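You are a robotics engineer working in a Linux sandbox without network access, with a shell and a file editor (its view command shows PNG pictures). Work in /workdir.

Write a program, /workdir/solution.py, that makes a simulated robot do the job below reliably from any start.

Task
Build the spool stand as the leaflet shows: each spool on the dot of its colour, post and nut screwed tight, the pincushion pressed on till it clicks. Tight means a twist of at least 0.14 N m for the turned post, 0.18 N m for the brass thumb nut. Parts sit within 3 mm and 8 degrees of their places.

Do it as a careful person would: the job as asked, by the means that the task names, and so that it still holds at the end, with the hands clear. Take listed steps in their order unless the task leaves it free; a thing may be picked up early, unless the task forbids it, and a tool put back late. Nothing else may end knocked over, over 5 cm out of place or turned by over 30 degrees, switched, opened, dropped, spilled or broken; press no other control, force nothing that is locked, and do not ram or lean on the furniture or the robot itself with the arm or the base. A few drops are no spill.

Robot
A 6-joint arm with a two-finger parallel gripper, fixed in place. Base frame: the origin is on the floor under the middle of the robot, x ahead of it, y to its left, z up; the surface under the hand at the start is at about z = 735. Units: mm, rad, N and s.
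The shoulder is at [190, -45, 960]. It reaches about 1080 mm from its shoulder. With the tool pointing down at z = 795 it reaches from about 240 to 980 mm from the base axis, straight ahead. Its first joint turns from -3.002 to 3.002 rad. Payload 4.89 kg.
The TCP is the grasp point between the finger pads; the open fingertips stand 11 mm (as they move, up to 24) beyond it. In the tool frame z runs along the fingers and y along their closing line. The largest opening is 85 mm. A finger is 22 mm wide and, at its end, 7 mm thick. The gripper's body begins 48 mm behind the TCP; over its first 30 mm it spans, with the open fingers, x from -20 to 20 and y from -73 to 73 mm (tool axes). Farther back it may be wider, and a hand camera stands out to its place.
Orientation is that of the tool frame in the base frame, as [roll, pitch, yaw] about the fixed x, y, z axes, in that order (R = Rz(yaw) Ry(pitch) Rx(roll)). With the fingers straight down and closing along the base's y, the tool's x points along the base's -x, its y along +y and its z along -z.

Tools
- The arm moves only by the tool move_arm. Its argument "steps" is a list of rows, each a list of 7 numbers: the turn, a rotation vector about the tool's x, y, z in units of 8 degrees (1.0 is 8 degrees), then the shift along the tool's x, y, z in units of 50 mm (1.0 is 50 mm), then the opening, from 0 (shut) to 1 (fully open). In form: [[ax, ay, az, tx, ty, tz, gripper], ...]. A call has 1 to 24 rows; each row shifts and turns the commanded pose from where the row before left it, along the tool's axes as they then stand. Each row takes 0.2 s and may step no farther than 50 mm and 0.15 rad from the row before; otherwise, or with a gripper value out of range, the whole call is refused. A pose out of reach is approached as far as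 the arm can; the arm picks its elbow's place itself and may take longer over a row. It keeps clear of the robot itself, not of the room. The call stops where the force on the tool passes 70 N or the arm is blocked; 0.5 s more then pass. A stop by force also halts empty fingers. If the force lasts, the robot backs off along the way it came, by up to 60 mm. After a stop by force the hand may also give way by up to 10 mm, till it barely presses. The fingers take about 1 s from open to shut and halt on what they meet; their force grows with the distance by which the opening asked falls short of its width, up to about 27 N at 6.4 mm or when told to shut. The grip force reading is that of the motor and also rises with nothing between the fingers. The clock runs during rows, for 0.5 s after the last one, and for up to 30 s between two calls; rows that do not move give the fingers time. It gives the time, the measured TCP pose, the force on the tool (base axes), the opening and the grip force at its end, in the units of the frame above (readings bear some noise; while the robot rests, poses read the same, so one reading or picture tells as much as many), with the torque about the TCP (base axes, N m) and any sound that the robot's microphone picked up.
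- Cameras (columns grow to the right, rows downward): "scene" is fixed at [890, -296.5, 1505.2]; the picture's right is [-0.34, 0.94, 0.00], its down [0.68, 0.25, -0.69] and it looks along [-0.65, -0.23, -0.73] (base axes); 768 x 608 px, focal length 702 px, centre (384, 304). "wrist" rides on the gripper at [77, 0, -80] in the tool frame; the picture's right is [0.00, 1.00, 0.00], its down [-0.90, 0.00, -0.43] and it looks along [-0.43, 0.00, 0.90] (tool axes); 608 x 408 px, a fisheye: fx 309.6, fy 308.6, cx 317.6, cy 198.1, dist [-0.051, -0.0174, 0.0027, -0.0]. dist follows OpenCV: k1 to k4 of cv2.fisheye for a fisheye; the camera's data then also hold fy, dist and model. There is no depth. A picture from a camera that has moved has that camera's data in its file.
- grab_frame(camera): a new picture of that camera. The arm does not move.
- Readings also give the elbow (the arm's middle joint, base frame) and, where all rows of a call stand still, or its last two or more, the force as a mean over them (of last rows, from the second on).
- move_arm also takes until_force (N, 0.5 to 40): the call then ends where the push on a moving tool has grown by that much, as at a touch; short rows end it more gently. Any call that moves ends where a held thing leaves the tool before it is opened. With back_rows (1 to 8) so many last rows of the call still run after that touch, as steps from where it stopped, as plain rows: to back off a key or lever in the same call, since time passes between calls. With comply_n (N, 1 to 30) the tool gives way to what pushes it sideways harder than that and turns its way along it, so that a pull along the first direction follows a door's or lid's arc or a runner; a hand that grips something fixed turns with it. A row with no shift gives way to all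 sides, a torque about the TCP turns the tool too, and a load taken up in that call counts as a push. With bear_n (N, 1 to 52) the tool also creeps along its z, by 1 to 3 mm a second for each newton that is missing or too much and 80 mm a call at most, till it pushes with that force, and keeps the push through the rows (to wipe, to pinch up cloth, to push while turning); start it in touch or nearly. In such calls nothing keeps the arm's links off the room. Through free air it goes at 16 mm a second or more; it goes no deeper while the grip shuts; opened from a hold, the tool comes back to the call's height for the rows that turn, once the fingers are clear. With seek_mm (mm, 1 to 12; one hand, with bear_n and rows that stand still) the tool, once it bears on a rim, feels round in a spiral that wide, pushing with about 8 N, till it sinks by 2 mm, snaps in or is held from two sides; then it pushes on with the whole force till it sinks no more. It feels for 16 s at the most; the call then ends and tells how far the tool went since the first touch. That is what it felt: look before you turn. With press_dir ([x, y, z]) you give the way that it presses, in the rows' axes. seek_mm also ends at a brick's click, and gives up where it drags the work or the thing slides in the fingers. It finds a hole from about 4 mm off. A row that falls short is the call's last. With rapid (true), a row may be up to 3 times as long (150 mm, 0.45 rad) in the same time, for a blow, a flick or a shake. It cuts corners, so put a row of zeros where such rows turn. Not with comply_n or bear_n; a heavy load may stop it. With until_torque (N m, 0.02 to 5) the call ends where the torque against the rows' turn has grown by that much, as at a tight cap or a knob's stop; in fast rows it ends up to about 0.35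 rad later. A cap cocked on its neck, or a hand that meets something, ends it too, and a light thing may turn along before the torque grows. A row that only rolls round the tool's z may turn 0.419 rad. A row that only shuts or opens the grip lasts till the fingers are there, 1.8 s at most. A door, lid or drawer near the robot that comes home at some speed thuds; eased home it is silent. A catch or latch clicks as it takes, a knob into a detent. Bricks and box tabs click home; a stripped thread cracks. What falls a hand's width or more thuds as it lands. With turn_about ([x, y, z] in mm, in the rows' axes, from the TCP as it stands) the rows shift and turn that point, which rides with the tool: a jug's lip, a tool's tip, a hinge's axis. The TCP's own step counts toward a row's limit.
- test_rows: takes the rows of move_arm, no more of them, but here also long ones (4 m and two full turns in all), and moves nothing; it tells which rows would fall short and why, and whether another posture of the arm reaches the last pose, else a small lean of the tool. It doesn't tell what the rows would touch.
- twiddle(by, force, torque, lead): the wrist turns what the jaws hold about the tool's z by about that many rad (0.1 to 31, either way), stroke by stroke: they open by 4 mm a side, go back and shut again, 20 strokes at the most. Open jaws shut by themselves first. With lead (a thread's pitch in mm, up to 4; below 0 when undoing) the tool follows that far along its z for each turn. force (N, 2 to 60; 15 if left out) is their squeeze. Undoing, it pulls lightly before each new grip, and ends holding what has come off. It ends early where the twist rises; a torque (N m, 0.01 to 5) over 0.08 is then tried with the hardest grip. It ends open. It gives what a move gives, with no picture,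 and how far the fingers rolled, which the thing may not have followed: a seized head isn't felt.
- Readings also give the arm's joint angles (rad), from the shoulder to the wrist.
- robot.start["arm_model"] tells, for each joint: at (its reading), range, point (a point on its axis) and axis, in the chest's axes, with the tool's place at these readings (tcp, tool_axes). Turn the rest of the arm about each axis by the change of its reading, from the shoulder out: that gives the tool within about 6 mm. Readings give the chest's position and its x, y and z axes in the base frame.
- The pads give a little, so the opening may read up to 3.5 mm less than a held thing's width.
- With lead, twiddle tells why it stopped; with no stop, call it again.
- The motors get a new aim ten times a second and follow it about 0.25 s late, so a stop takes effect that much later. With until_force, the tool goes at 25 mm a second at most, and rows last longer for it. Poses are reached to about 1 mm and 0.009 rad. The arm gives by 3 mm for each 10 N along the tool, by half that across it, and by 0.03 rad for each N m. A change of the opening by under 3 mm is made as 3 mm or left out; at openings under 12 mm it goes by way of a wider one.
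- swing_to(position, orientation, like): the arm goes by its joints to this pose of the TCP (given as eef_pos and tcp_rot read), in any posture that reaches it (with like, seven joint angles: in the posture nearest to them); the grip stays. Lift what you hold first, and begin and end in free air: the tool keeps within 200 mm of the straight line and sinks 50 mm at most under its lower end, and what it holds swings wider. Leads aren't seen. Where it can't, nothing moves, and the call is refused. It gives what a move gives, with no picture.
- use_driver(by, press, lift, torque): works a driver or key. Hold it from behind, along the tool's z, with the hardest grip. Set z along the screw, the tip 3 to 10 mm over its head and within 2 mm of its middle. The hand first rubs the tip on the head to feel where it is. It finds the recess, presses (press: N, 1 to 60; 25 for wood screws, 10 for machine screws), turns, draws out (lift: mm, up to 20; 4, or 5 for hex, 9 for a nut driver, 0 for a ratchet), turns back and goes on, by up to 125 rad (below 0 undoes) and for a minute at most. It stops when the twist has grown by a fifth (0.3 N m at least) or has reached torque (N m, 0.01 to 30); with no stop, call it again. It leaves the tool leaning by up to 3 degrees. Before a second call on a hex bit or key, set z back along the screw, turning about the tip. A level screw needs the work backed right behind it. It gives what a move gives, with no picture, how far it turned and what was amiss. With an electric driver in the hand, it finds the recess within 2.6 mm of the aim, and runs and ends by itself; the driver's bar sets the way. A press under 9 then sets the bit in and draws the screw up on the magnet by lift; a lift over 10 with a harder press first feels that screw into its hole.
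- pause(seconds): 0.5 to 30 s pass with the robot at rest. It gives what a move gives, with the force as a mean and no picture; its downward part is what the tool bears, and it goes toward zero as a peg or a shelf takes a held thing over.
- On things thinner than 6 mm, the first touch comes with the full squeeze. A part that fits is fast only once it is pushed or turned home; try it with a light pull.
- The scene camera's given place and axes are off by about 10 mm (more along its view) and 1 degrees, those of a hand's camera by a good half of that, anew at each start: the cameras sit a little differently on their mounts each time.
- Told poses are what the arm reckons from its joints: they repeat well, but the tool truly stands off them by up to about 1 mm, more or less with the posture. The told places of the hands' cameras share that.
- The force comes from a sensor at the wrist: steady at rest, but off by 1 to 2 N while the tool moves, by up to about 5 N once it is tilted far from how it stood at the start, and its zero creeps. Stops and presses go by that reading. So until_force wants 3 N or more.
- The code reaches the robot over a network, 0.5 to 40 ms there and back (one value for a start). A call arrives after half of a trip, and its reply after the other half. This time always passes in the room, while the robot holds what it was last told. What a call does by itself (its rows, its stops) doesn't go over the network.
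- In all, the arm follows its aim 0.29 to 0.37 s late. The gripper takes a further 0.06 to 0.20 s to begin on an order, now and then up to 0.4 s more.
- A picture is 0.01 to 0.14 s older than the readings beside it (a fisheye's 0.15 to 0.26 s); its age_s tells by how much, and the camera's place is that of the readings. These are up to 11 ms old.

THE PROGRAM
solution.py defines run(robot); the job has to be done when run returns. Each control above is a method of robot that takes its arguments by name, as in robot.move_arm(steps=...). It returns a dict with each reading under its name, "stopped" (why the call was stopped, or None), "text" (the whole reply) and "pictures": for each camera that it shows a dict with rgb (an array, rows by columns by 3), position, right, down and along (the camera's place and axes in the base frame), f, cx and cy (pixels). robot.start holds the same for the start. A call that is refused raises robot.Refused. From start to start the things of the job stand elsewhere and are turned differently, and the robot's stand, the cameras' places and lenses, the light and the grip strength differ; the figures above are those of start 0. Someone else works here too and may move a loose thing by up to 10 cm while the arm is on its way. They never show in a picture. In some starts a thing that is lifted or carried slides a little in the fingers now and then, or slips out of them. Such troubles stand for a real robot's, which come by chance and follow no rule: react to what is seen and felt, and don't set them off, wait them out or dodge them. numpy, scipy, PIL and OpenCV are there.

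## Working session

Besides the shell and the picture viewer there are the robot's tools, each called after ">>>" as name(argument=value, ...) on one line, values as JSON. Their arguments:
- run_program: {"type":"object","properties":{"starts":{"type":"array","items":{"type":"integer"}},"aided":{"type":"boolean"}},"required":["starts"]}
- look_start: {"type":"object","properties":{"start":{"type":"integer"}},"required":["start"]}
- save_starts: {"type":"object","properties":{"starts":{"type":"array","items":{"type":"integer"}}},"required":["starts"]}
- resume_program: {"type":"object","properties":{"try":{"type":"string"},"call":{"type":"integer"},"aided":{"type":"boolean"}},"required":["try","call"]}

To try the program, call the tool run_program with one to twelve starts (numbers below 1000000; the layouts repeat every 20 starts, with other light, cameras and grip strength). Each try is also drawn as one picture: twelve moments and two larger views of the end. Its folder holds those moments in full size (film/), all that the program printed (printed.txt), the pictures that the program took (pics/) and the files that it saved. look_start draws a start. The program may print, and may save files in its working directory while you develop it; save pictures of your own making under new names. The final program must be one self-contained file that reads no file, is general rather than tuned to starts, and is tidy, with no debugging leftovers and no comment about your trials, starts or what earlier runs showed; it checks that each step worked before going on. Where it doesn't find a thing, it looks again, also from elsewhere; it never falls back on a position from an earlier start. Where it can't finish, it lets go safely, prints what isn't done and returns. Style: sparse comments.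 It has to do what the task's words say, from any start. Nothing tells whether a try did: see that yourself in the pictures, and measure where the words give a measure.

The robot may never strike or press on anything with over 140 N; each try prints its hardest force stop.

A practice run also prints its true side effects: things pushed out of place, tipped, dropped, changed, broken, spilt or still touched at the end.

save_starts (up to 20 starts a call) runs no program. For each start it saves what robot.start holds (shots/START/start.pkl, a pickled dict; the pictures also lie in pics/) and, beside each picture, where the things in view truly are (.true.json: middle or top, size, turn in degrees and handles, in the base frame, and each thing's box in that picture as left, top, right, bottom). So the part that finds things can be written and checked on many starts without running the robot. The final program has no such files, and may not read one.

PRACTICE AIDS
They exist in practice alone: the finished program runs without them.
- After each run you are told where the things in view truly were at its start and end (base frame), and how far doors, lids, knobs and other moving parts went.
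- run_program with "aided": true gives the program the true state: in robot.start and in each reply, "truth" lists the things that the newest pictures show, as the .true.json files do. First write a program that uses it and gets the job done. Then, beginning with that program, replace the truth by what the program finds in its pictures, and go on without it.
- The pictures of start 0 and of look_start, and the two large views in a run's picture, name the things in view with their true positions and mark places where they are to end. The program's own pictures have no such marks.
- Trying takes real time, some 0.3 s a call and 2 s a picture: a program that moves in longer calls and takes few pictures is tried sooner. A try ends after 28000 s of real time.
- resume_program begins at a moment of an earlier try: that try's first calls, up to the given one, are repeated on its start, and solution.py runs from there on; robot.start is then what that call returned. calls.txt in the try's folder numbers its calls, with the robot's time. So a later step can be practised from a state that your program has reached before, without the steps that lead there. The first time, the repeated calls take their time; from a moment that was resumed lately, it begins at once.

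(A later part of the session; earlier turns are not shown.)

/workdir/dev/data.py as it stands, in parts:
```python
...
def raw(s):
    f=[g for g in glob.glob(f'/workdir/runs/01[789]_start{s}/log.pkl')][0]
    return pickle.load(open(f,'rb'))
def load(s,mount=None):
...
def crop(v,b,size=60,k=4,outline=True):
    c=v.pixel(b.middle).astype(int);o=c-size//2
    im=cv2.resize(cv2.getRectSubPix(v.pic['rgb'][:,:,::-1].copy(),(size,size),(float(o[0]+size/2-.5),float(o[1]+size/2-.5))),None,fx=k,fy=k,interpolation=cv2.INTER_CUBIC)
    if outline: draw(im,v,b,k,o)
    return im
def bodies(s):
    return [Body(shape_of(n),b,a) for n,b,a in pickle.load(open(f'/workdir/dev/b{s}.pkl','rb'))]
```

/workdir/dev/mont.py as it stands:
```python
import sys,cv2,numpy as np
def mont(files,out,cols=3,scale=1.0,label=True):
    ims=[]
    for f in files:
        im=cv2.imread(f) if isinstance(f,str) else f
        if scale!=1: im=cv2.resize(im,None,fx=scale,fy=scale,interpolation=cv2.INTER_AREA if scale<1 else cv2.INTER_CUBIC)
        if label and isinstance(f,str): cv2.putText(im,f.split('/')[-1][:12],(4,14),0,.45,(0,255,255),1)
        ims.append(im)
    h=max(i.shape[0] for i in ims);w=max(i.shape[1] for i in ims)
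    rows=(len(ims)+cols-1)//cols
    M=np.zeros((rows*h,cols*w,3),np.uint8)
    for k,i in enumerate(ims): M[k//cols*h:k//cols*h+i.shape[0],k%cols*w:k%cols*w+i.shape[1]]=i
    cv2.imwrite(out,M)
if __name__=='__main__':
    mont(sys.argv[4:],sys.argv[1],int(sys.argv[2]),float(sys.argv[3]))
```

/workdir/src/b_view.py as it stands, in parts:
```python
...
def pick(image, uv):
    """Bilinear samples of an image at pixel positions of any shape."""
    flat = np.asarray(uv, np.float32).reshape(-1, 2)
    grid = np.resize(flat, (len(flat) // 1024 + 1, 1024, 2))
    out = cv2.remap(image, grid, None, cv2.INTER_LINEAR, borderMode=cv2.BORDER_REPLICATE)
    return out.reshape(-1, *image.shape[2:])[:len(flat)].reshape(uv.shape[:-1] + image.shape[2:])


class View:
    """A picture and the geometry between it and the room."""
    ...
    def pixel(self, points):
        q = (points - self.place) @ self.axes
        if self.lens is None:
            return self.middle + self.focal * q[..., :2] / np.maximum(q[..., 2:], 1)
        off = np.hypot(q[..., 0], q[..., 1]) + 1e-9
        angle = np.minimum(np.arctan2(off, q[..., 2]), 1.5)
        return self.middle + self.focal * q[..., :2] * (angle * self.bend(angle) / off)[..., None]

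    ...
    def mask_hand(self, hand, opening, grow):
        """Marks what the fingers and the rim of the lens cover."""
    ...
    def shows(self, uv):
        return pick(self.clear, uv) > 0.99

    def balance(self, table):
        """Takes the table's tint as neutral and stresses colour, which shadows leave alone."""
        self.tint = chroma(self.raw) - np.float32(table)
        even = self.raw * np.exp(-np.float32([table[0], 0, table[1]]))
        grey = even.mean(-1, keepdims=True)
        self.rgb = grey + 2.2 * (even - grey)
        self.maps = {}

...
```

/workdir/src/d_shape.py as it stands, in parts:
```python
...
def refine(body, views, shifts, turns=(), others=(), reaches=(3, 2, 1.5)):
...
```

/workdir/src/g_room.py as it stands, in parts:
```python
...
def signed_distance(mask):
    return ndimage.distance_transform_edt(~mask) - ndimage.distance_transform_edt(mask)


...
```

```bash
cd /workdir && cat src/d_shape.py src/e_find.py
```

```text
# ---------------------------------------------------------------- the parts

def across(axis):
    first = unit(np.cross(axis, [0.31, 0.83, 0.46]))
    return first, np.cross(axis, first)


class Shape:
    """A turned part. Its profile runs from the underside's middle round to the top's middle,
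    as (radius, height, material of the band that starts there)."""

    def __init__(self, name, main, profile):
        self.name = name
        self.corners = np.array([p[:2] for p in profile], float)
        self.materials = [p[2] for p in profile[:-1]]
        self.bands = np.diff(self.corners, axis=0)
        self.normals = unit(self.bands[:, ::-1] * [1, -1])
        self.radius, self.height = self.corners.max(0)
        self.size = np.hypot(self.radius, self.height / 2)
        self.main = main
        bent = (self.normals[1:] * self.normals[:-1]).sum(1) < 0.75
        self.creased = [False] + [b or self.materials[i] != self.materials[i + 1]
                                  for i, b in enumerate(bent)]

    def girth(self, height):
        return np.interp(height, self.corners[:, 1] + 1e-6 * np.arange(len(self.corners)),
                         self.corners[:, 0], 0, 0)


def spool_shape(colour):
    return Shape(colour + " spool", colour, [
        (0, 0, "hole"), (3.4, 0, "pale"), (14.5, 0, "pale"), (14.5, 3, colour),
        (14.5, 37, "pale"), (14.5, 39.7, "pale"), (3.4, 39.7, "hole"), (0, 39.7)])


SPOOLS = [spool_shape(colour) for colour in DOTS]
POST = Shape("post", "wood", [
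    (0, 0, "hole"), (4, 0, "wood"), (15.2, 0, "wood"), (15.2, 10.5, "wood"), (12, 15.5, "wood"),
    (12, 33.5, "wood"), (14.3, 41, "wood"), (14.3, 77, "wood"), (15.2, 79, "wood"),
    (15.2, 85.3, "wood"), (3.8, 85.3, "steel"), (3.8, 120.6, "steel"), (0, 120.6)])
NUT = Shape("nut", "brass", [
    (0, 0, "hole"), (4, 0, "brass"), (11.3, 0, "brass"), (11.3, 11.5, "brass"),
    (13.5, 15.5, "brass"), (13.5, 35.5, "brass"), (3.7, 35.5, "brass pin"),
    (3.7, 42, "brass pin"), (1.5, 46, "brass pin"), (0, 46)])
TIER = Shape("upper tier", "wood", [
    (0, 0, "wood"), (55, 0, "wood"), (55, 7.5, "wood"), (12, 7.5, "wood"), (12, 23.8, "wood"),
    (4.2, 23.8, "hole"), (0, 23.8)])
BOBBIN = Shape("bobbin", "steel", [
    (0, 0, "hole"), (3, 0, "steel"), (10.3, 0, "steel"), (10.3, 11.8, "steel"),
    (3, 11.8, "hole"), (0, 11.8)])
THIMBLE = Shape("thimble", "china", [
    (0, 0, "china"), (9, 0, "china"), (9, 3, "china"), (7.6, 19.5, "china"), (5.8, 23.4, "china"),
    (0, 23.4)])
CUSHION = Shape("pincushion", "cloth", [
    (0, 0, "wood"), (22.5, 0, "wood"), (23.8, 3, "wood"), (23.8, 14.5, "cloth"),
    (23.6, 20.5, "cloth"), (21.3, 28, "cloth"), (16, 34.5, "cloth"), (8, 38, "cloth"), (0, 39)])
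FOOT = Shape("foot", "wood", [
    (0, 0, "wood"), (FOOT_RADIUS, 0, "wood"), (FOOT_RADIUS, FOOT_TOP, "wood"), (0, FOOT_TOP)])


class Body:
    """A shape at a place: base is the middle of its underside."""

    def __init__(self, shape, base, axis=UP):
        self.shape, self.base, self.axis = shape, np.array(base, float), np.array(axis, float)

    def at(self, height):
        return self.base + height * self.axis

    @property
    def middle(self):
        return self.at(self.shape.height / 2)

    def moved(self, shift=0.0, axes=np.eye(3)):
        """This body shifted, and turned about its middle."""
        axis = axes @ self.axis
        return Body(self.shape, self.middle + shift - axis * self.shape.height / 2, axis)

    def polar(self, points):
        offset = points - self.base
        height = offset @ self.axis
        return np.sqrt(np.maximum((offset * offset).sum(-1) - height ** 2, 0)), height

    def distance(self, points):
        """From points to the body's surface, below zero inside it."""
        radius, height = self.polar(points)
        q = np.stack([radius, height], -1)[..., None, :] - self.shape.corners[:-1]
        bands = self.shape.bands
        share = np.clip((q * bands).sum(-1) / (bands * bands).sum(-1), 0, 1)
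        gap = norm(q - share[..., None] * bands).min(-1)
        return np.where(radius < self.shape.girth(height), -gap, gap)

    def hides(self, points, eye):
        """Which of the points lie behind this body as seen from the eye."""
        sight = unit(eye - points)
        nearest = ((self.middle - points) * sight).sum(-1)
        steps = np.maximum(nearest[:, None] + np.linspace(-1, 1, 28) * self.shape.size, 1.5)
        radius, height = self.polar(points[:, None] + steps[..., None] * sight[:, None])
        return ((radius < self.shape.girth(height) - 0.3) & (height > 0.3)
                & (height < self.shape.height - 0.3)).any(1)

    def outline(self, eye, spacing):
        """Points and tangents of the edges that an eye would see."""
        shape, axis = self.shape, self.axis
        first, second = across(axis)
        points, tangents = [], []
        for i in range(1, len(shape.bands)):
            radius, height = shape.corners[i]
            count = int(2 * PI * max(radius, 7) / spacing)
            angle = np.arange(count)[:, None] * 2 * PI / count
            out = np.cos(angle) * first + np.sin(angle) * second
            ring = self.at(height) + radius * out
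            sight = unit(eye - ring)
            facing = np.array([((r * out + h * axis) * sight).sum(1)
                               for r, h in shape.normals[i - 1:i + 1]])
            hollow = shape.normals[i - 1] @ shape.bands[i] > 1e-6
            if hollow:
                keep = (facing.min(0) > 0.1) & shape.creased[i]
            else:
                keep = (facing.max(0) > 0) & ((facing.min(0) < 0) | shape.creased[i])
            points.append(ring[keep])
            tangents.append(np.cross(axis, out)[keep])
        eye_radius, eye_height = self.polar(eye)
        toward = unit(eye - self.at(eye_height))
        for corner, band, (r, h) in zip(shape.corners, shape.bands, shape.normals):
            cosine = (corner[0] * r - (eye_height - corner[1]) * h) / (eye_radius * r + 1e-9)
            if r > 0.1 and abs(cosine) < 0.8:
                count = max(round(norm(band) / spacing), 1)
                along = corner + (np.arange(count)[:, None] + 0.5) / count * band
                for sine in np.sqrt(1 - cosine ** 2) * np.array([1, -1]):
                    out = cosine * toward + sine * np.cross(axis, toward)
                    points.append(self.base + along @ [out, axis])
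                    tangents.append(np.tile(unit(band @ [out, axis]), (count, 1)))
        points, tangents = np.concatenate(points), np.concatenate(tangents)
        keep = ~self.hides(points, eye)
        return points[keep], tangents[keep]

    def surface(self, eye, spacing):
        """Points that an eye would see, by material."""
        shape, axis = self.shape, self.axis
        first, second = across(axis)
        patches = {}
        for corner, band, (r, h), material in zip(shape.corners, shape.bands, shape.normals,
                                                  shape.materials):
            if norm(band) < 4 and material != "hole":
                continue
            count = max(int(norm(band) * (2 * corner[0] + band[0]) * PI / spacing ** 2), 10)
            share = 0.15 + 0.7 * (np.arange(count)[:, None] + 0.5) / count
            radius, height = (corner + share * band).T
            angle = np.arange(count)[:, None] * 2.4
            out = np.cos(angle) * first + np.sin(angle) * second
            points = self.at(height[:, None]) + radius[:, None] * out * (material != "hole" or 0.5)
            points = points[((r * out + h * axis) * unit(eye - points)).sum(1) > 0.3]
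            patches.setdefault(material, []).append(points[~self.hides(points, eye)])
        return {material: np.concatenate(points) for material, points in patches.items()}


def edge_key(view, points, tangents):
    """What View.grain reads where an edge runs along these tangents."""
    x, y = unit(view.pixel(points + 0.1 * tangents) - view.pixel(points)).T
    return np.stack([y * y - x * x, -2 * x * y], -1)


def unhidden(points, view, body, others):
    keep = np.ones(len(points), bool)
    sight = unit(view.place - body.middle)
    for other in others:
        offset = other.middle - body.middle
        reach = body.shape.size + other.shape.size
        if other is not body and norm(offset - max(offset @ sight, 0) * sight) < reach:
            keep &= ~other.hides(points, view.place)
    return keep


def settle(outline, views, shifts, turns, centre, reaches, stiffness=0.05):
    """Slides and turns an outline onto the pictures' edges. Returns the shift and the turn."""
    shift, axes = np.zeros(3), np.eye(3)
    for reach in reaches:
        rates, errors, weights = [], [], []
        for view in views:
            points, tangents = outline(view, shift, axes)
            if len(points) < 3:
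                continue
            uv = view.pixel(points)
            found, normal, contrast = view.edges(points, tangents, reach)
            aligned = (pick(view.grain(), found) * edge_key(view, points, tangents)).sum(1)
            motions = list(shifts) + [np.cross(t, points - centre - shift) / 30 for t in turns]
            rates.append(np.stack([((view.pixel(points + 0.1 * m) - uv) * normal).sum(1) * 10
                                   for m in motions], -1))
            errors.append(((found - uv) * normal).sum(1))
            weights.append(np.clip(contrast / 0.12, 0, 1) * np.clip(aligned, 0, 1))
        if not rates:
            break
        rates, errors, weights = map(np.concatenate, (rates, errors, weights))
        step = np.zeros(rates.shape[1])
        for scale in reach * np.array([1, 0.5, 0.3, 0.25]):
            weighted = rates.T * weights / (1 + ((errors - rates @ step) / scale) ** 2) ** 2
            step = np.linalg.solve(weighted @ rates + stiffness * np.eye(len(step)),
                                   weighted @ errors)
        shift = shift + step[:len(shifts)] @ np.reshape(shifts, (-1, 3))
        axes = turn(step[len(shifts):] @ np.reshape(turns, (-1, 3)) / 30) @ axes
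    return shift, axes


def refine(body, views, shifts, turns=(), others=(), reaches=(3, 2, 1.5)):
    def outline(view, shift, axes):
        points, tangents = body.moved(shift, axes).outline(view.place, 1.5)
        keep = unhidden(points, view, body, others)
        return points[keep], tangents[keep]

    return body.moved(*settle(outline, views, shifts, turns, body.middle, reaches))


# ---------------------------------------------------------------- finding parts

FLAT = np.eye(3)[:2]


def agreement(body, views, shifts, others=(), blur=0.0):
    """How well the pictures bear out the body at each shift, by edges and by colours: 0 to 1."""
    sums = {}

    def add(key, values, shown):
        total, count = sums.get(key, (0, 0))
        sums[key] = total + (values * shown).sum(1), count + shown.sum(1)

    spacing = max(body.shape.size / 7, 2.5)
    for view in views:
        scale = view.focal[0] / norm(view.place - body.middle)
        points, tangents = body.outline(view.place, spacing)
        keep = unhidden(points, view, body, others)
        uv = view.pixel(points[keep] + shifts[:, None])
        grain = pick(view.grain(min(int(blur * scale), 4)), uv)
        add("edge", (grain * edge_key(view, points[keep], tangents[keep])).sum(-1), view.shows(uv))
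        for material, points in body.surface(view.place, 1.6 * spacing).items():
            uv = view.pixel(points[unhidden(points, view, body, others)] + shifts[:, None])
            add(material, pick(view.likeness(material, scale), uv), view.shows(uv))
    total, count = sums.pop("edge")
    score = np.clip(total / (count + 10), 0.01, 1)
    for material, (total, count) in sums.items():
        like = (total + 1) / (count + 2)
        score = score * np.minimum(like / 0.6, 1) ** (0.3 if material == "steel" else 0.7)
    return score


def lattice(directions, span, step):
    ticks = np.arange(-round(span / step), round(span / step) + 1) * step
    return np.stack(np.meshgrid(*[ticks] * len(directions)), -1).reshape(-1, len(directions)) @ directions


def locate(body, views, span, shifts=FLAT, spin=None, angle=0.0, others=()):
    """The best fit near the body, within span along the shifts and angle about spin: (score, body)."""
    step = max(span / 7, 1.0)
    while True:
        tried = []
        swing = 1.3 * step / body.shape.size
        for turned in lattice(np.eye(1), angle, swing)[:, 0] if angle else [0.0]:
            trial = body.moved(axes=turn(spin * turned)) if angle else body
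            offsets = lattice(shifts, span, step)
            scores = agreement(trial, views, offsets, others, 0.4 * step)
            tried.append((scores.max(), trial.moved(offsets[scores.argmax()])))
        body = max(tried, key=lambda t: t[0])[1]
        if step < 1.6:
            break
        span, angle, step = 1.3 * step, angle and swing, step / 2.2
    body = refine(body, views, shifts, [spin] if angle else [], others)
    return agreement(body, views, np.zeros((1, 3)), others)[0], body


def best_views(views, point, count):
    good = [v for v in views if v.shows(v.pixel(point + lattice(FLAT, 8, 8))).all()]
    return sorted(good, key=lambda v: norm(v.place - point))[:count]


def leads(views, material, height, size, centre, span, count):
    """Places where the pictures agree on a patch of the material of about this size."""
    cell = min(size / 1.5, 4.0)
    side = 2 * round(span / cell) + 1
    places = (np.array([*centre[:2], height]) + lattice(FLAT, span, cell)).reshape(side, side, 3)
    total, weight = 0, 0.3
    for view in views:
        uv = view.pixel(places)
        share = view.shows(uv) * ((view.place[2] - height) / norm(places - view.place)) ** 3
        like = view.likeness(material, view.focal[0] / (view.place[2] - height))
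        total, weight = total + share * pick(like, uv), weight + share
    mean = total / weight
    blob = (ndimage.gaussian_filter(mean, 0.6 * size / cell)
            - ndimage.gaussian_filter(mean, 1.5 * size / cell))
    peaks = (blob == ndimage.maximum_filter(blob, int(2 * size / cell) + 5)) & (blob > 0.015)
    return places[peaks][np.argsort(-blob[peaks])][:count]


def resting(shape, place, level, direction=None):
    """The shape standing at a place, or lying there with its top toward the direction."""
    if direction is None:
        return Body(shape, [*place[:2], level])
    axis = heading(direction)
    return Body(shape, [*place[:2], level + shape.radius] - axis * shape.height / 2, axis)


def search(shape, lying, views, level, centre, span, others=(), count=8):
    """All fits of the shape on a level surface, best first."""
    height = shape.radius if lying else shape.height * (0.3 if shape is TIER else 0.5)
    count *= 3 if shape is BOBBIN else 1
    places = [(place, 10 + 0.45 * shape.size) for place in
              leads(views, shape.main, level + height, shape.radius, centre, span, count)]
    if "hole" in shape.materials[-1] and not lying:
        places += [(place, 5) for place in
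                   leads(views, "hole", level + shape.height, 3, centre, span, 3 * count)]
    fits = []
    for place, slack in places:
        seen = best_views(views, place, 4)
        if seen and all(body.distance(place) > 0 for body in [*others, *(f[1] for f in fits if f[0] > 0.4)]):
            start = resting(shape, place, level, 0.0 if lying else None)
            fits.append(locate(start, seen, slack, FLAT, UP, PI * lying, others))
    return sorted(fits, key=lambda fit: -fit[0])
```

```bash
cd /workdir && cat src/f_arm.py src/g_room.py && cat dev/data.py dev/collect.py
```

```text
# ---------------------------------------------------------------- the arm

def pose_of(place, yaw, tilt=0.0):
    return np.array([*place, yaw, tilt], float)


class Arm:
    """Moves the hand between poses and knows which poses the joints allow."""

    def __init__(self, robot):
        self.robot, self.reading = robot, robot.start
        self.opening = 85.0
        model = robot.start["arm_model"]
        chest, origin = np.array(robot.start["chest axes"]).T, robot.start["chest position"]
        self.used = [i for i, (low, high) in enumerate(model["range"]) if high > low]
        self.rest, self.limits = (np.array(model[k])[self.used] for k in ("at", "range"))
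        self.pivots = np.array(model["point"])[self.used] @ chest.T + origin
        self.shafts = np.array(model["axis"])[self.used] @ chest.T
        self.tool = chest @ model["tcp"] + origin, chest @ np.array(model["tool_axes"]).T
        self.sync()

    def measured(self):
        roll, pitch, yaw = self.reading["tcp_rot"]
        axes = turn([0, 0, yaw]) @ turn([0, pitch, 0]) @ turn([roll, 0, 0])
        return np.array(self.reading["eef_pos"], float), axes

    def sync(self, frame=None):
        self.place, self.axes = frame or self.measured()
        joints, axes = self.reading["joint angles"], self.axes
        about = joints[0] - joints[-1]
        yaw = about + wrap(np.arctan2(-axes[0, 1], axes[1, 1]) - about)
        self.pose = pose_of(self.place, yaw, np.arctan2(axes[2, 0], -axes[2, 2]))

    def chain(self, joints):
        axes, shift, pivots, shafts = np.eye(3), np.zeros(3), [], []
        for pivot, shaft, angle in zip(self.pivots, self.shafts, joints - self.rest):
            pivots.append(axes @ pivot + shift)
            shafts.append(axes @ shaft)
            step = turn(shaft * angle)
            shift, axes = shift + axes @ (pivot - step @ pivot), axes @ step
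        return axes @ self.tool[0] + shift, axes @ self.tool[1], np.array(pivots), np.array(shafts)

    def posture(self, pose):
        """Where the joints lie at this pose, or None if it is out of reach."""
        now, then = pose[:2] - self.pivots[0, :2], self.tool[0][:2] - self.pivots[0, :2]
        joints = self.rest.copy()
        joints[0] += wrap(np.arctan2(now[1], now[0]) - np.arctan2(then[1], then[0]))
        joints[-1] = joints[0] - pose[3]
        if abs(joints[-1]) > 3.8:
            return None
        goal = hand_axes(*pose[3:])
        for _ in range(25):
            place, axes, pivots, shafts = self.chain(joints)
            error = np.r_[pose[:3] - place, 200 * axes @ turn_between(axes, goal)]
            if error @ error < 4:
                spare = np.minimum(joints - self.limits[:, 0], self.limits[:, 1] - joints)
                return pivots if spare.min() > 0.05 and spare[2] > 0.25 else None
            jacobian = np.c_[np.cross(shafts, place - pivots), 200 * shafts].T
            step = np.linalg.solve(jacobian.T @ jacobian + 25 * np.eye(6), jacobian.T @ error)
            joints += step * min(1, 0.5 / np.abs(step).max())
        return None

    def rows(self, goal, step):
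        start, rows = self.pose, []
        swing = np.hypot(*(goal - start)[3:])
        count = int(max(norm(goal[:3] - start[:3]) / step, swing / 0.13)) + 1
        for i in range(1, count + 1):
            pose = start + (goal - start) * i / count
            axes = hand_axes(*pose[3:])
            rows.append([*turn_between(self.axes, axes) / np.radians(8),
                         *(pose[:3] - self.place) @ self.axes / 50, self.opening / 85])
            self.place, self.axes, self.pose = pose[:3], axes, pose
        return [[float(v) for v in row] for row in rows]

    def move(self, *goals, step=40.0, **guards):
        """Go through the poses. Returns why the arm stopped short, or None."""
        rows = [row for goal in goals for row in self.rows(np.asarray(goal, float), step)]
        for i in range(0, len(rows), 24):
            self.reading = self.robot.move_arm(steps=rows[i:i + 24], **guards)
            short = "out of reach" in self.reading["text"] and "out of reach"
            if self.reading["stopped"] or short:
                self.sync()
                return self.reading["stopped"] or short
        return None

    def shift(self, by, **options):
        return self.move(self.pose + np.r_[by, 0, 0], **options)

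    def grip(self, opening):
        self.opening = float(np.clip(opening, 0, 85))
        self.reading = self.robot.move_arm(steps=[[0.0] * 6 + [self.opening / 85]])
        return self.width

    def wait(self, seconds=0.5):
        self.reading = self.robot.pause(seconds=seconds)

    @property
    def width(self):
        return self.reading["gripper_width"]


# ---------------------------------------------------------------- the room

def signed_distance(mask):
    return ndimage.distance_transform_edt(~mask) - ndimage.distance_transform_edt(mask)


class Ground:
    """The table from above: where it is bare and where other things stand on it.

    Those count as RIM high at their edge, and as rising from there by SLOPE up to PEAK.
    """
    CELL, SPAN = 5.0, 600.0
    RIM, SLOPE, PEAK = 140.0, 1.8, 275.0

    def __init__(self, views, centre, level, bodies):
        self.level, side = level, 2 * round(self.SPAN / self.CELL) + 1
        places = np.array([*centre[:2], level]) + lattice(FLAT, self.SPAN, self.CELL)
        self.places = places = places.reshape(side, side, 3)
        votes, weight = 0, 0.01
        for view in views:
            uv = view.pixel(places)
            share = view.shows(uv) * ((view.place[2] - level) / norm(places - view.place)) ** 3
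            white = view.likeness("steel", 1) + view.likeness("pale", 1) > 0.4
            plain = (norm(view.tint - [0.02, -0.04]) < 0.15) | white & (view.raw.max(-1) > 245)
            plain &= cv2.GaussianBlur(norm(view.grain()), (0, 0), 2.5) < 0.3
            for body in bodies:
                near = norm(places - body.middle) < body.shape.size + 3 * body.shape.height
                share[near] *= ~body.hides(places[near], view.place)
            votes, weight = votes + share * pick(plain.astype(np.float32), uv), weight + share
        bare = votes / weight > 0.45
        for body in bodies:
            bare |= body.distance(places + body.shape.radius * UP * (body.axis[2] < 0.5)) < 14
        labels, _ = ndimage.label(signed_distance(bare) < -3)
        bare = signed_distance(labels == labels[side // 2, side // 2]) <= 3
        labels, count = ndimage.label(~bare)
        bare |= (np.bincount(labels.ravel()) * self.CELL ** 2 < 4000)[labels]
        top = cv2.fillConvexPoly(np.zeros(bare.shape, np.uint8),
                                 cv2.convexHull(np.argwhere(bare.T).astype(np.int32)), 1) > 0
        # Past the table's edge there is air, except behind something that stands at that edge.
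        inward = ndimage.distance_transform_edt(signed_distance(top) > -6, return_indices=True)[1]
        taken = ~bare[inward[0], inward[1]] & ~bare
        self.to_things = (signed_distance(taken) * self.CELL).astype(np.float32)
        self.to_rim = (-signed_distance(bare) * self.CELL).astype(np.float32)

    def cells(self, points):
        return (points[..., :2] - self.places[0, 0, :2]) / self.CELL

    def room(self, points):
        """How far the points are from the nearest place that is not bare table."""
        return pick(self.to_rim, self.cells(points))

    def distance(self, points):
        side, up = pick(self.to_things, self.cells(points)), points[..., 2] - self.level
        slant = (up - self.RIM + self.SLOPE * side) / np.hypot(1, self.SLOPE)
        return np.maximum(np.maximum(side, slant), up - self.PEAK)

import pickle,glob,json,time,os,sys
sys.path.insert(0,'/workdir/dev')
for f in sorted(glob.glob('/workdir/src/[a-y]_*.py')): exec(compile(open(f).read(),f,'exec'))
from mont import mont
np.set_printoptions(precision=2,suppress=True,linewidth=200)
def rpy2R(r): return turn([0,0,r[2]])@turn([0,r[1],0])@turn([r[0],0,0])
def raw(s):
    f=[g for g in glob.glob(f'/workdir/runs/01[789]_start{s}/log.pkl')][0]
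    return pickle.load(open(f,'rb'))
def load(s,mount=None):
    log,T=raw(s);V=[]
    if mount is None: mount=np.load(f'/workdir/dev/cal{s}.npy')[4:]
    for tag,pic,r,pose in log:
        v=View(pic,mount);v.tag=tag;v.r=r;v.pose=pose;v.pic=pic
        v.w={'survey':0,'cal':85}.get(tag,44);v.mask_hand((pose[:3],hand_axes(*pose[3:])),v.w,3);V.append(v)
    if os.path.exists(f'/workdir/dev/cal{s}.npy'):
        tt=table_tint([v for v in V if v.tag=='cal'],np.load(f'/workdir/dev/cal{s}.npy')[:4])
        for v in V: v.balance(tt)
    return V,T
def bgr(v): return np.clip(v.raw[:,:,::-1],0,255).astype(np.uint8).copy()
def shape_of(n):
    for k,sh in (('turned post',POST),('thumb nut',NUT),('upper tier',TIER),('bobbin',BOBBIN),('thimble',THIMBLE),('pincushion',CUSHION)):
        if k in n: return sh
    if 'wooden spool' in n: return SPOOLS[list(DOTS).index(n.split()[0])]
def draw(im,v,b,k=1,o=(0,0),col=(0,255,0)):
    P,_=b.outline(v.place,2)
    for p in (v.pixel(P)-o+.5)*k-.5: cv2.circle(im,(int(round(p[0])),int(round(p[1]))),0 if k<3 else 1,col,-1)
def crop(v,b,size=60,k=4,outline=True):
    c=v.pixel(b.middle).astype(int);o=c-size//2
    im=cv2.resize(cv2.getRectSubPix(v.pic['rgb'][:,:,::-1].copy(),(size,size),(float(o[0]+size/2-.5),float(o[1]+size/2-.5))),None,fx=k,fy=k,interpolation=cv2.INTER_CUBIC)
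    if outline: draw(im,v,b,k,o)
    return im
def bodies(s):
    return [Body(shape_of(n),b,a) for n,b,a in pickle.load(open(f'/workdir/dev/b{s}.pkl','rb'))]

import pickle
def run(robot):
    arm=Arm(robot);log=[]
    sc,x,y,red=max(spot_foot(View(p),arm.place,700) for p in robot.start['pictures'].values())
    F=np.array([x,y,759.]);truth={}
    def shot(tag):
        arm.wait(.5);r=robot.grab_frame(camera='wrist');arm.reading=r
        for t in r['truth']: truth[t['name'],tuple(t['centre'])]=t
        log.append((tag,r['pictures']['wrist'],{k:v for k,v in r.items() if k!='pictures'},arm.pose.copy()))
    def camat(c,yaw,tilt): return pose_of(c-hand_axes(yaw,tilt)@[77,0,-80],yaw,tilt)
    arm.opening=0
    arm.move(pose_of([*arm.place[:2],1060],0))
    for dx,dy in ((-260,120),(-260,-100),(0,-100),(240,-100),(240,120),(0,120)):
        c=np.array([x+dx,y+dy,1130.])
        while arm.posture(camat(c,-PI/2,.25)) is None: c[:2]*=.96
        arm.move(camat(c,-PI/2,.25));shot('survey')
    sc,x,y,red=spot_foot(View(log[-1][1]),F,150);F[:2]=x,y
    arm.opening=85
    for yaw,tilt in ((-1.57,.6),(-3.6,0),(-2.1,-.35),(-.5,0),(1.1,0.1)):
        ax=hand_axes(yaw,tilt);p=camat(F-200*ax@[-.35,0,.937],yaw,tilt)
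        e=arm.move(p);e and print(yaw,e);shot('cal')
    arm.move(pose_of([*F[:2],1000],0))
    T=[t for t in truth.values() if any(n in t['name'] for n in('wooden spool','bobbin','thimble','turned post','thumb nut','upper tier','pincushion'))]
    T.sort(key=lambda t:np.arctan2(t['centre'][1]-F[1],t['centre'][0]-F[0]))
    arm.opening=44
    for t in T:
        c=np.array(t['centre']);yaw=-PI/2 if c[0]>F[0]-200 or c[1]<F[1]-120 else -2.6
        z=900 if c[0]<F[0]-230 else 860
        arm.move(pose_of([*arm.place[:2],950],arm.pose[3]),pose_of([*c[:2],950],yaw),pose_of([*c[:2],z],yaw));shot(t['name'])
    pickle.dump((log,list(truth.values())),open('log.pkl','wb'))
    print('n',len(T))
```

View /workdir/dev/a.png

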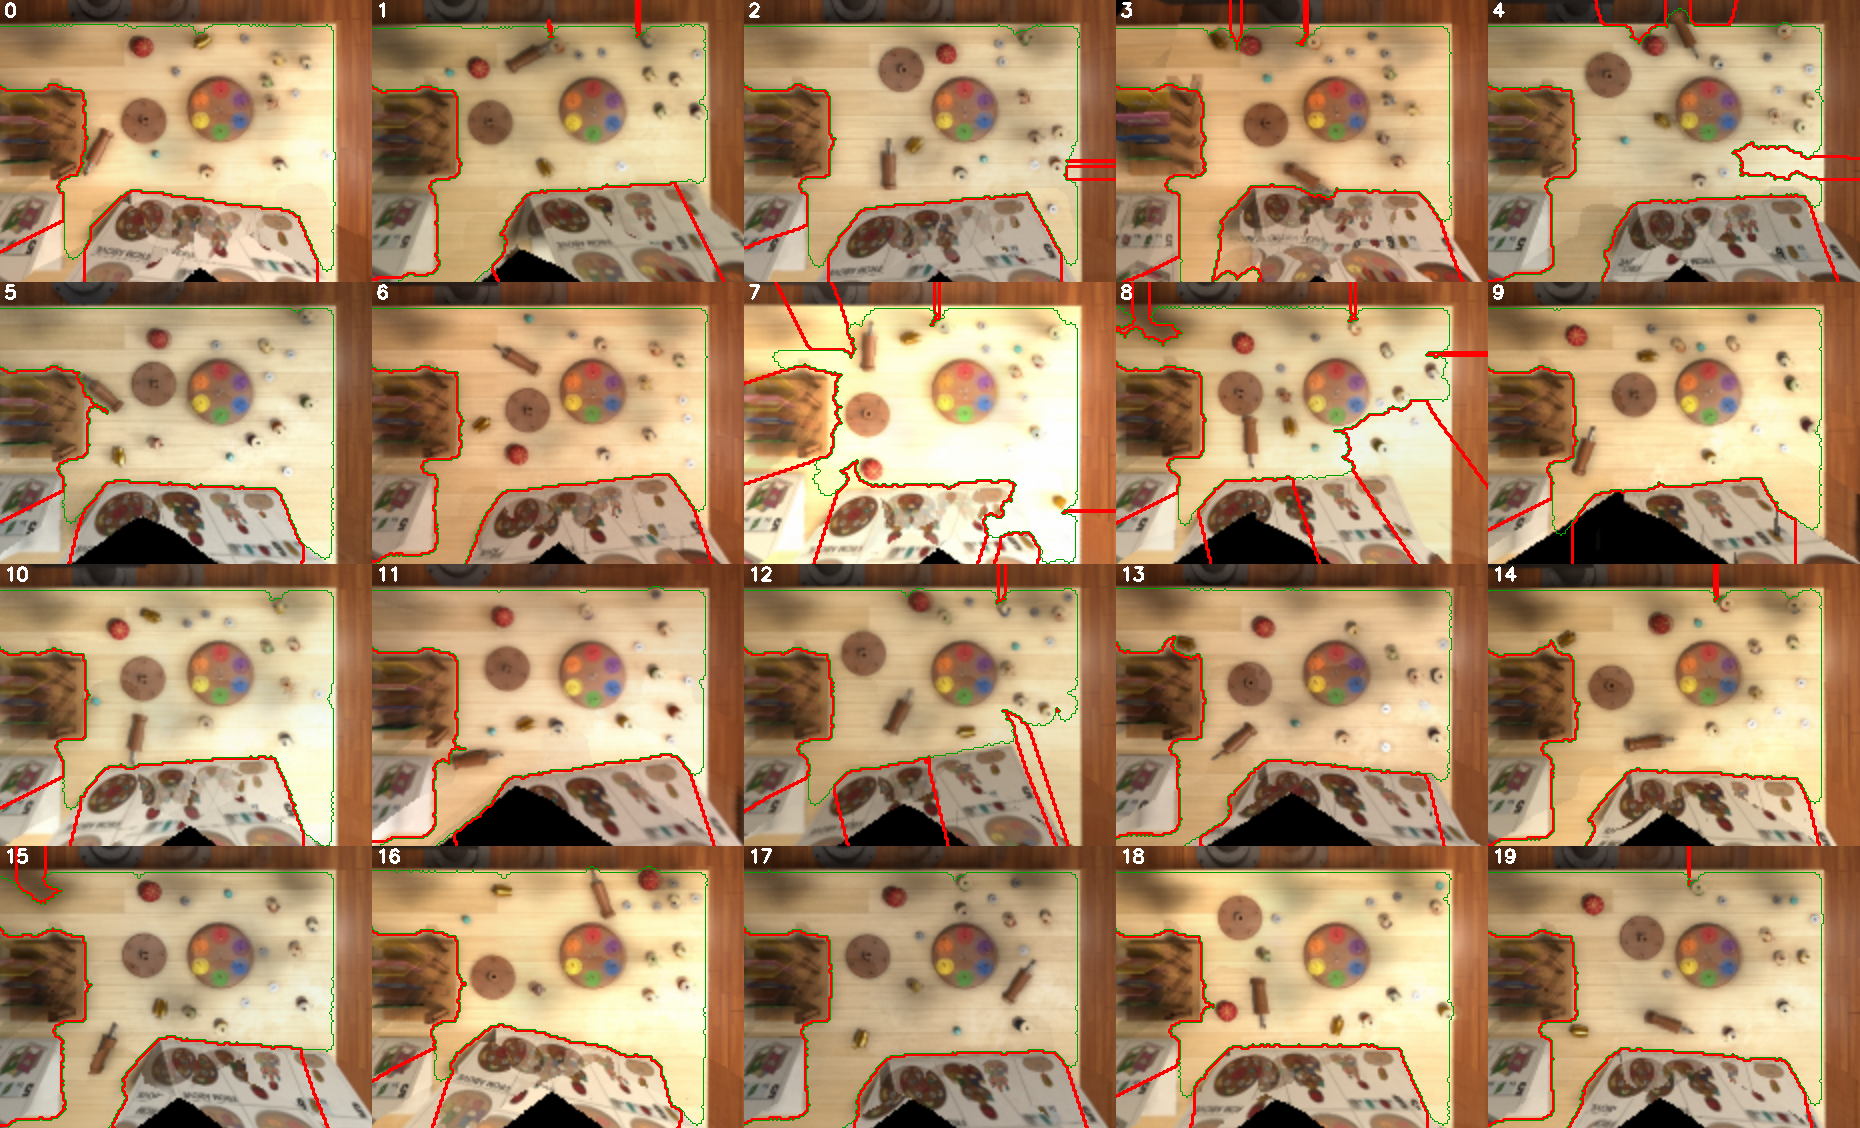

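```bash
cd /workdir && cat dev/t_ground.py; ls dev; python3 - <<'E'
exec(open('dev/data.py').read())
for s,pts in ((8,[(200,-100),(150,-120),(250,-150)]),(4,[(150,-130),(250,-130)]),(12,[(230,-130)]),(7,[(150,-280),(170,-330),(100,-100),(200,-100)])):
    V,T=load(s);f=np.load(f'dev/cal{s}.npy')[:4]
    for p in pts:
        P=np.array([f[0]+p[0],f[1]+p[1],735.])
        for v in V[:6]:
            uv=v.pixel(P)
            if v.shows(uv): print(s,p,pick(v.raw,uv).round(),pick(v.tint,uv),end=' | ')
        print()
E
```

```text
from data import *
ims=[]
for s in range(20):
    V,T=load(s);B=bodies(s);foot=np.load(f'dev/cal{s}.npy')[:4];z=foot[2]-23.7;F=Body(FOOT,[*foot[:2],z])
    g=Ground(V[:11],foot,z,B+[F])
    P=g.places;v=V[0]
    M=np.zeros(P.shape);w=0
    for v in V[:6]:
        uv=v.pixel(P);sh=(v.shows(uv)*(380/norm(P-v.place))**12)[...,None];M+=sh*pick(v.raw,uv);w=w+sh
    im=cv2.resize((M/(w+1e-9))[...,::-1].astype(np.uint8),None,fx=2,fy=2)
    for m,c in ((g.to_things<0,(0,0,255)),(g.to_rim>0,(0,160,0))):
        cs,_=cv2.findContours(cv2.resize(m.astype(np.uint8),None,fx=2,fy=2,interpolation=cv2.INTER_NEAREST),cv2.RETR_LIST,cv2.CHAIN_APPROX_NONE);cv2.drawContours(im,cs,-1,c,2 if c[2] else 1)
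    im=im[::-1][130:-70,20:-90].copy();cv2.putText(im,str(s),(4,16),0,.6,(255,255,255),2);ims.append(im)
mont(ims,'dev/a.png',5)
# tier pins
def pins(t,a,R,r,h,z0=7.5): 
    sh=Shape('pin','brass',[(r,0,'brass'),(r,h-3,'brass'),(r*.4,h,'brass'),(0,h)])
    return [Body(sh,t.at(z0)+R*heading(a+k*2*PI/5)) for k in range(5)]
def sc(t,W,*p):
    tot=0
    for v in W:
        for b in pins(t,*p):
            P,Tg=b.outline(v.place,1.5);k=~t.hides(P,v.place);P,Tg=P[k],Tg[k];uv=v.pixel(P);tot+=(((pick(v.grain(),uv)*edge_key(v,P,Tg)).sum(-1)-.2)*v.shows(uv)).sum()
    return tot
log=pickle.load(open('runs/007_start1/log.pkl','rb'));m=np.load('dev/m7.npy');W=[]
for l in log:
    if l[0]=='tier': v=View(l[1],m);v.mask_hand((l[3],l[4]),l[2]['gripper_width'],3);v.balance([.14,-.31]);W.append(v)
t=refine([b for b in bodies(1) if b.shape is TIER][0],W,np.eye(3),reaches=(6,4,3,2,1.5));print(t.base)
a=max(np.arange(0,1.26,.01),key=lambda a:sc(t,W,a,45,2,17));p=[a,45,2,17]
for it in range(3):
    for i,g in enumerate((np.arange(-.03,.03,.003),np.arange(-2,2,.15),np.arange(-.6,.6,.1),np.arange(-3,3,.4))):
        p[i]+=max(g,key=lambda d:sc(t,W,*[x+d*(j==i) for j,x in enumerate(p)]))
    print(np.array(p),sc(t,W,*p))
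a.png
b.png
b0.pkl
b1.pkl
b10.pkl
b11.pkl
b12.pkl
b13.pkl
b14.pkl
b15.pkl
b16.pkl
b17.pkl
b18.pkl
b19.pkl
b2.pkl
b3.pkl
b4.pkl
b5.pkl
b6.pkl
b7.pkl
b8.pkl
b9.pkl
base.py
cal.py
cal0.npy
cal1.npy
cal10.npy
cal11.npy
cal12.npy
cal13.npy
cal14.npy
cal15.npy
cal16.npy
cal17.npy
cal18.npy
cal19.npy
cal2.npy
cal3.npy
cal4.npy
cal5.npy
cal6.npy
cal7.npy
cal8.npy
cal9.npy
col.pkl
collect.py
data.py
leaf.png
m0.png
m1.png
m2.png
m3.png
m4.png
m7.npy
meas.py
mont.py
parts.png
t_cal.py
t_close.py
t_col.py
t_foot.py
t_ground.py
t_miss.py
t_prof.py
t_search.py
t_tier.py
t_true.py
vis0.py
8 (200, -100) [230. 229. 194.] [-0.12  0.11] | 8 (200, -100) [246. 244. 205.] [-0.11  0.11] | 8 (200, -100) [240. 241. 210.] [-0.13  0.14] | 8 (200, -100) [240. 243. 227.] [-0.14  0.21] | 8 (200, -100) [255. 255. 228.] [-0.12  0.17] | 
8 (150, -120) [229. 221. 180.] [-0.09  0.08] | 8 (150, -120) [246. 233. 186.] [-0.07  0.05] | 8 (150, -120) [239. 236. 201.] [-0.11  0.12] | 8 (150, -120) [240. 240. 210.] [-0.12  0.15] | 8 (150, -120) [255. 253. 213.] [-0.12  0.11] | 
8 (250, -150) [231. 230. 195.] [-0.12  0.12] | 8 (250, -150) [247. 245. 207.] [-0.12  0.11] | 8 (250, -150) [240. 240. 206.] [-0.12  0.13] | 8 (250, -150) [240. 242. 211.] [-0.13  0.15] | 8 (250, -150) [255. 255. 221.] [-0.12  0.14] | 
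4 (150, -130) [234. 231. 208.] [-0.1   0.14] | 4 (150, -130) [243. 238. 208.] [-0.09  0.11] | 4 (150, -130) [209. 201. 167.] [-0.07  0.06] | 4 (150, -130) [245. 233. 194.] [-0.06  0.06] | 
4 (250, -130) [232. 228. 202.] [-0.09  0.12] | 4 (250, -130) [242. 233. 200.] [-0.07  0.09] | 4 (250, -130) [209. 196. 162.] [-0.05  0.05] | 4 (250, -130) [245. 233. 194.] [-0.06  0.06] | 4 (250, -130) [233. 221. 185.] [-0.06  0.07] | 
12 (230, -130) [244. 229. 189.] [-0.08  0.09] | 12 (230, -130) [232. 216. 176.] [-0.08  0.08] | 12 (230, -130) [227. 210. 167.] [-0.07  0.06] | 12 (230, -130) [242. 229. 189.] [-0.09  0.09] | 12 (230, -130) [235. 217. 172.] [-0.06  0.05] | 
7 (150, -280) [254. 254. 221.] [-0.19  0.18] | 7 (150, -280) [254. 255. 242.] [-0.19  0.27] | 7 (150, -280) [254. 254. 247.] [-0.19  0.29] | 
7 (170, -330) [254. 254. 230.] [-0.19  0.22] | 7 (170, -330) [255. 255. 248.] [-0.19  0.29] | 7 (170, -330) [254. 254. 253.] [-0.19  0.32] | 
7 (100, -100) [255. 255. 255.] [-0.19  0.32] | 7 (100, -100) [255. 255. 255.] [-0.19  0.32] | 7 (100, -100) [254. 254. 254.] [-0.19  0.32] | 7 (100, -100) [255. 254. 205.] [-0.19  0.11] | 7 (100, -100) [255. 255. 249.] [-0.19  0.3 ] | 7 (100, -100) [255. 254. 254.] [-0.19  0.32] | 
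7 (200, -100) [141. 143.  88.] [-0.21 -0.17] | 7 (200, -100) [106. 120.  42.] [-0.31 -0.65] | 7 (200, -100) [187. 171. 139.] [-0.1   0.11] | 7 (200, -100) [253. 253. 243.] [-0.19  0.28] | 7 (200, -100) [254. 254. 236.] [-0.19  0.25] | 
```

```bash
cd /workdir && python3 - <<'E'
s=open('src/g_room.py').read()
s=s.replace("white & (view.raw.max(-1) > 245)","white & (view.raw.max(-1) > 222)")
old=s[s.index("        labels, count = ndimage.label(~bare)"):s.index("        self.to_things")]
new='''        top = cv2.fillConvexPoly(np.zeros(bare.shape, np.uint8),
                                 cv2.convexHull(np.argwhere(bare.T).astype(np.int32)), 1) > 0
        labels, _ = ndimage.label(signed_distance(signed_distance(top & ~bare) < -4) <= 4)
        taken = (labels > 0) & (np.bincount(labels.ravel()) * self.CELL ** 2 > 5000)[labels]
        # Past the table's edge there is air, except behind something that stands at that edge.
        inward = ndimage.distance_transform_edt(signed_distance(top) > -6, return_indices=True)[1]
        taken = (taken | taken[inward[0], inward[1]]) & ~bare
'''
s=s.replace(old,new).replace("-signed_distance(bare) * self.CELL","-signed_distance(top & ~taken) * self.CELL")
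open('src/g_room.py','w').write(s)
t=open('dev/t_ground.py').read()
open('dev/t_ground.py','w').write(t[:t.index('# tier pins')])
E
python3 dev/t_ground.py
```

```text
(no output)
```

View /workdir/dev/a.png

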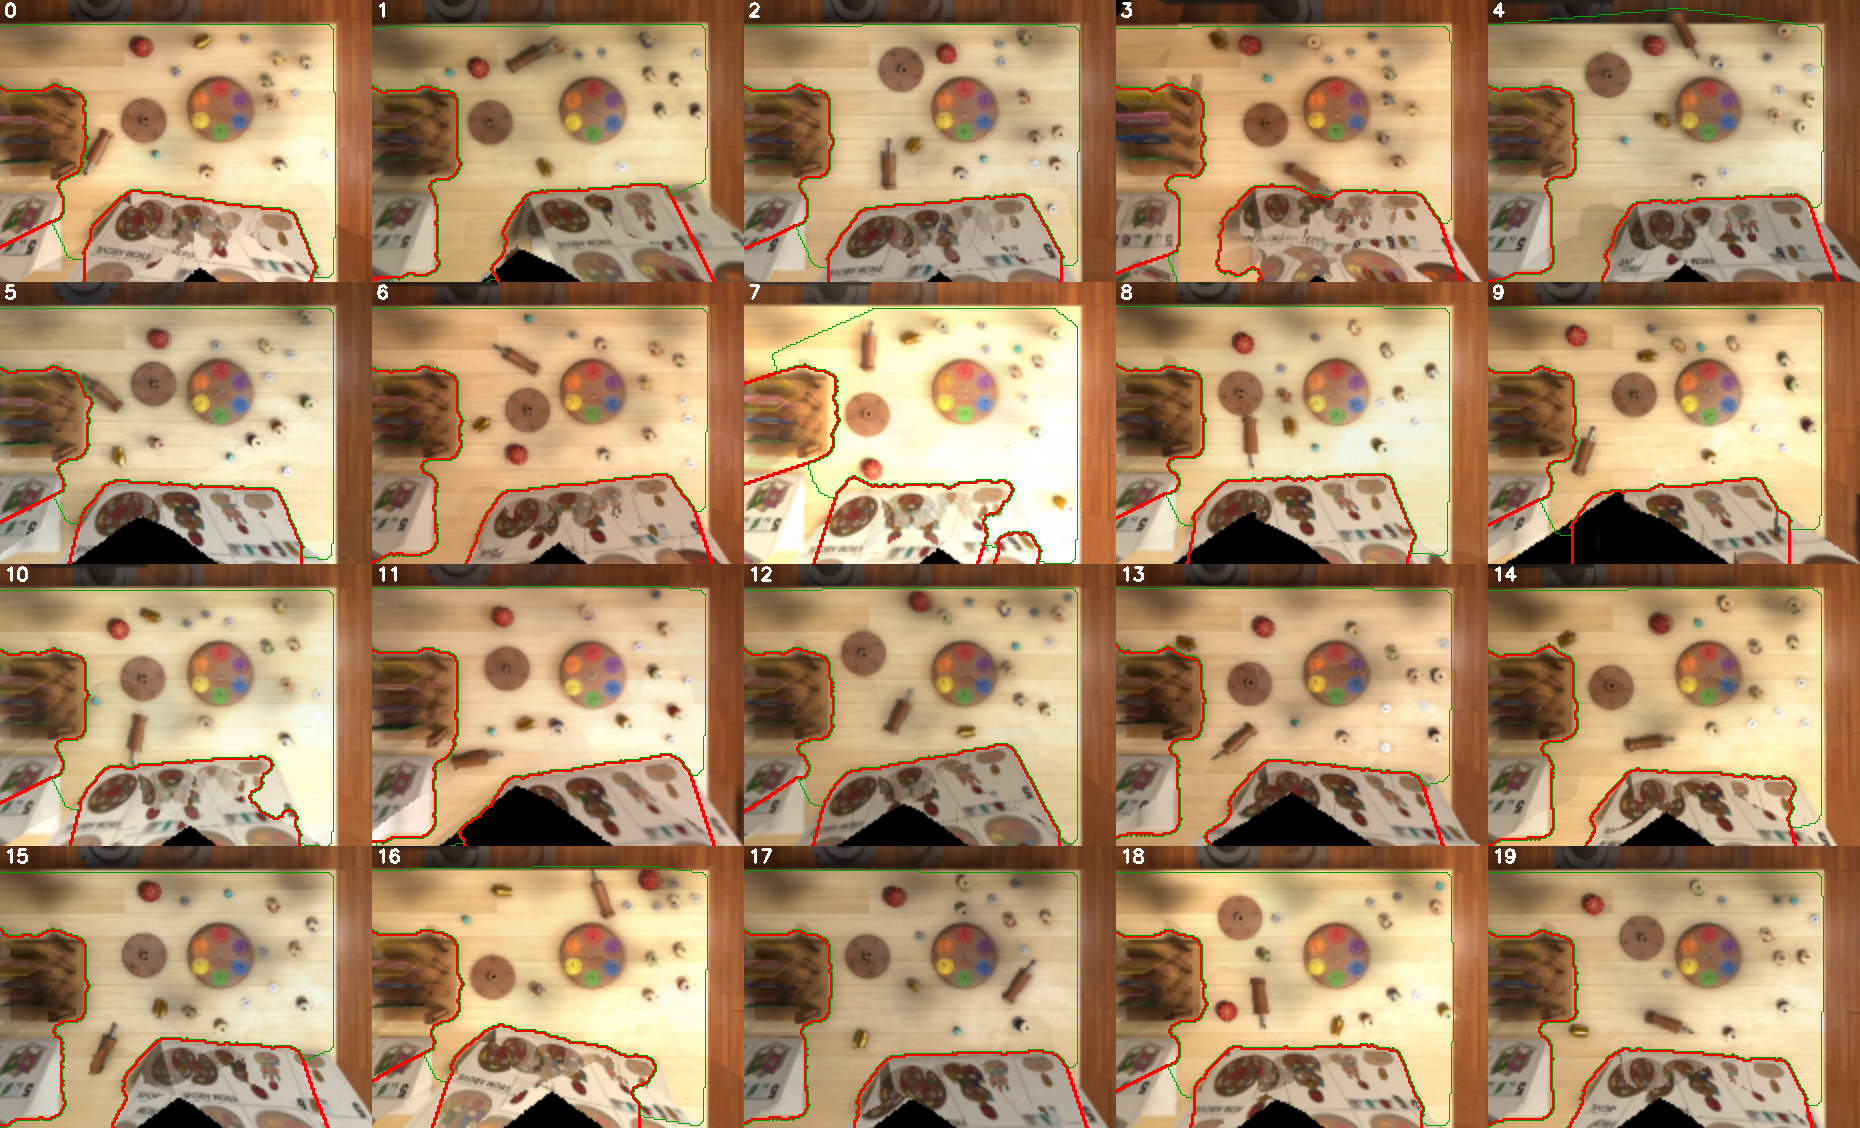

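```bash
cd /workdir && cat > dev/t_pins.py <<'E'
from data import *
log=pickle.load(open('runs/007_start1/log.pkl','rb'));m=np.load('dev/m7.npy');W=[]
for l in log:
    if l[0]=='tier': v=View(l[1],m);v.pic=l[1];v.mask_hand((l[3],l[4]),l[2]['gripper_width'],3);v.balance([.14,-.31]);W.append(v)
t=[b for b in bodies(1) if b.shape is TIER][0];print(t.base,len(W))
t=refine(t,W,FLAT,reaches=(6,4,3,2,1.5));print(t.base)
ims=[crop(v,t,300,2,False) for v in W]
for s in (0,7,12):
    V,T=load(s);t=[b for b in bodies(s) if b.shape is TIER][0]
    v=[v for v in V if 'tier' in v.tag][0];ims.append(crop(v,t,200,3,False))
mont(ims,'dev/a.png',3)
E
python3 dev/t_pins.py; python3 - <<'E'
exec(open('/workdir/dev/data.py').read())
for s in range(6):
    log,T=raw(s)
    for t in T:
        if 'upper tier' in t['name'] or 'foot' in t['name']: print(s,{k:v for k,v in t.items() if k not in('box',)})
E
```

```text
[ 194.5  -614.5   734.56] 4
[ 193.86 -614.92  734.56]
0 {'name': 'upper tier', 'centre': [159.0, -562.0, 747.0], 'size': [110.0, 110.0, 25.0], 'yaw': -177.0, 'tilt': 0, 'foot_top_z': [735.0, 760.0]}
0 {'name': 'stand foot', 'centre': [350.0, -535.0, 763.0], 'size': [156.0, 156.0, 56.0], 'yaw': 180.0, 'tilt': 0, 'foot_top_z': [735.0, 791.0]}
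1 {'name': 'upper tier', 'centre': [194.0, -614.0, 747.0], 'size': [110.0, 110.0, 25.0], 'yaw': -100.0, 'tilt': 0, 'foot_top_z': [735.0, 760.0]}
1 {'name': 'stand foot', 'centre': [450.0, -585.0, 763.0], 'size': [156.0, 156.0, 56.0], 'yaw': 180.0, 'tilt': 0, 'foot_top_z': [735.0, 791.0]}
2 {'name': 'upper tier', 'centre': [141.0, -432.0, 747.0], 'size': [110.0, 110.0, 25.0], 'yaw': -9.0, 'tilt': 0, 'foot_top_z': [735.0, 760.0]}
2 {'name': 'stand foot', 'centre': [300.0, -535.0, 763.0], 'size': [156.0, 156.0, 56.0], 'yaw': 180.0, 'tilt': 0, 'foot_top_z': [735.0, 791.0]}
3 {'name': 'upper tier', 'centre': [123.0, -520.0, 747.0], 'size': [110.0, 110.0, 25.0], 'yaw': -105.0, 'tilt': 0, 'foot_top_z': [735.0, 760.0]}
3 {'name': 'stand foot', 'centre': [300.0, -485.0, 763.0], 'size': [156.0, 156.0, 56.0], 'yaw': 180.0, 'tilt': 0, 'foot_top_z': [735.0, 791.0]}
4 {'name': 'upper tier', 'centre': [150.0, -396.0, 747.0], 'size': [110.0, 110.0, 25.0], 'yaw': -88.0, 'tilt': 0, 'foot_top_z': [735.0, 760.0]}
4 {'name': 'stand foot', 'centre': [400.0, -485.0, 763.0], 'size': [156.0, 156.0, 56.0], 'yaw': 180.0, 'tilt': 0, 'foot_top_z': [735.0, 791.0]}
5 {'name': 'upper tier', 'centre': [283.0, -563.0, 747.0], 'size': [110.0, 110.0, 25.0], 'yaw': -94.0, 'tilt': 0, 'foot_top_z': [735.0, 760.0]}
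5 {'name': 'stand foot', 'centre': [450.0, -585.0, 763.0], 'size': [156.0, 156.0, 56.0], 'yaw': 180.0, 'tilt': 0, 'foot_top_z': [735.0, 791.0]}
```

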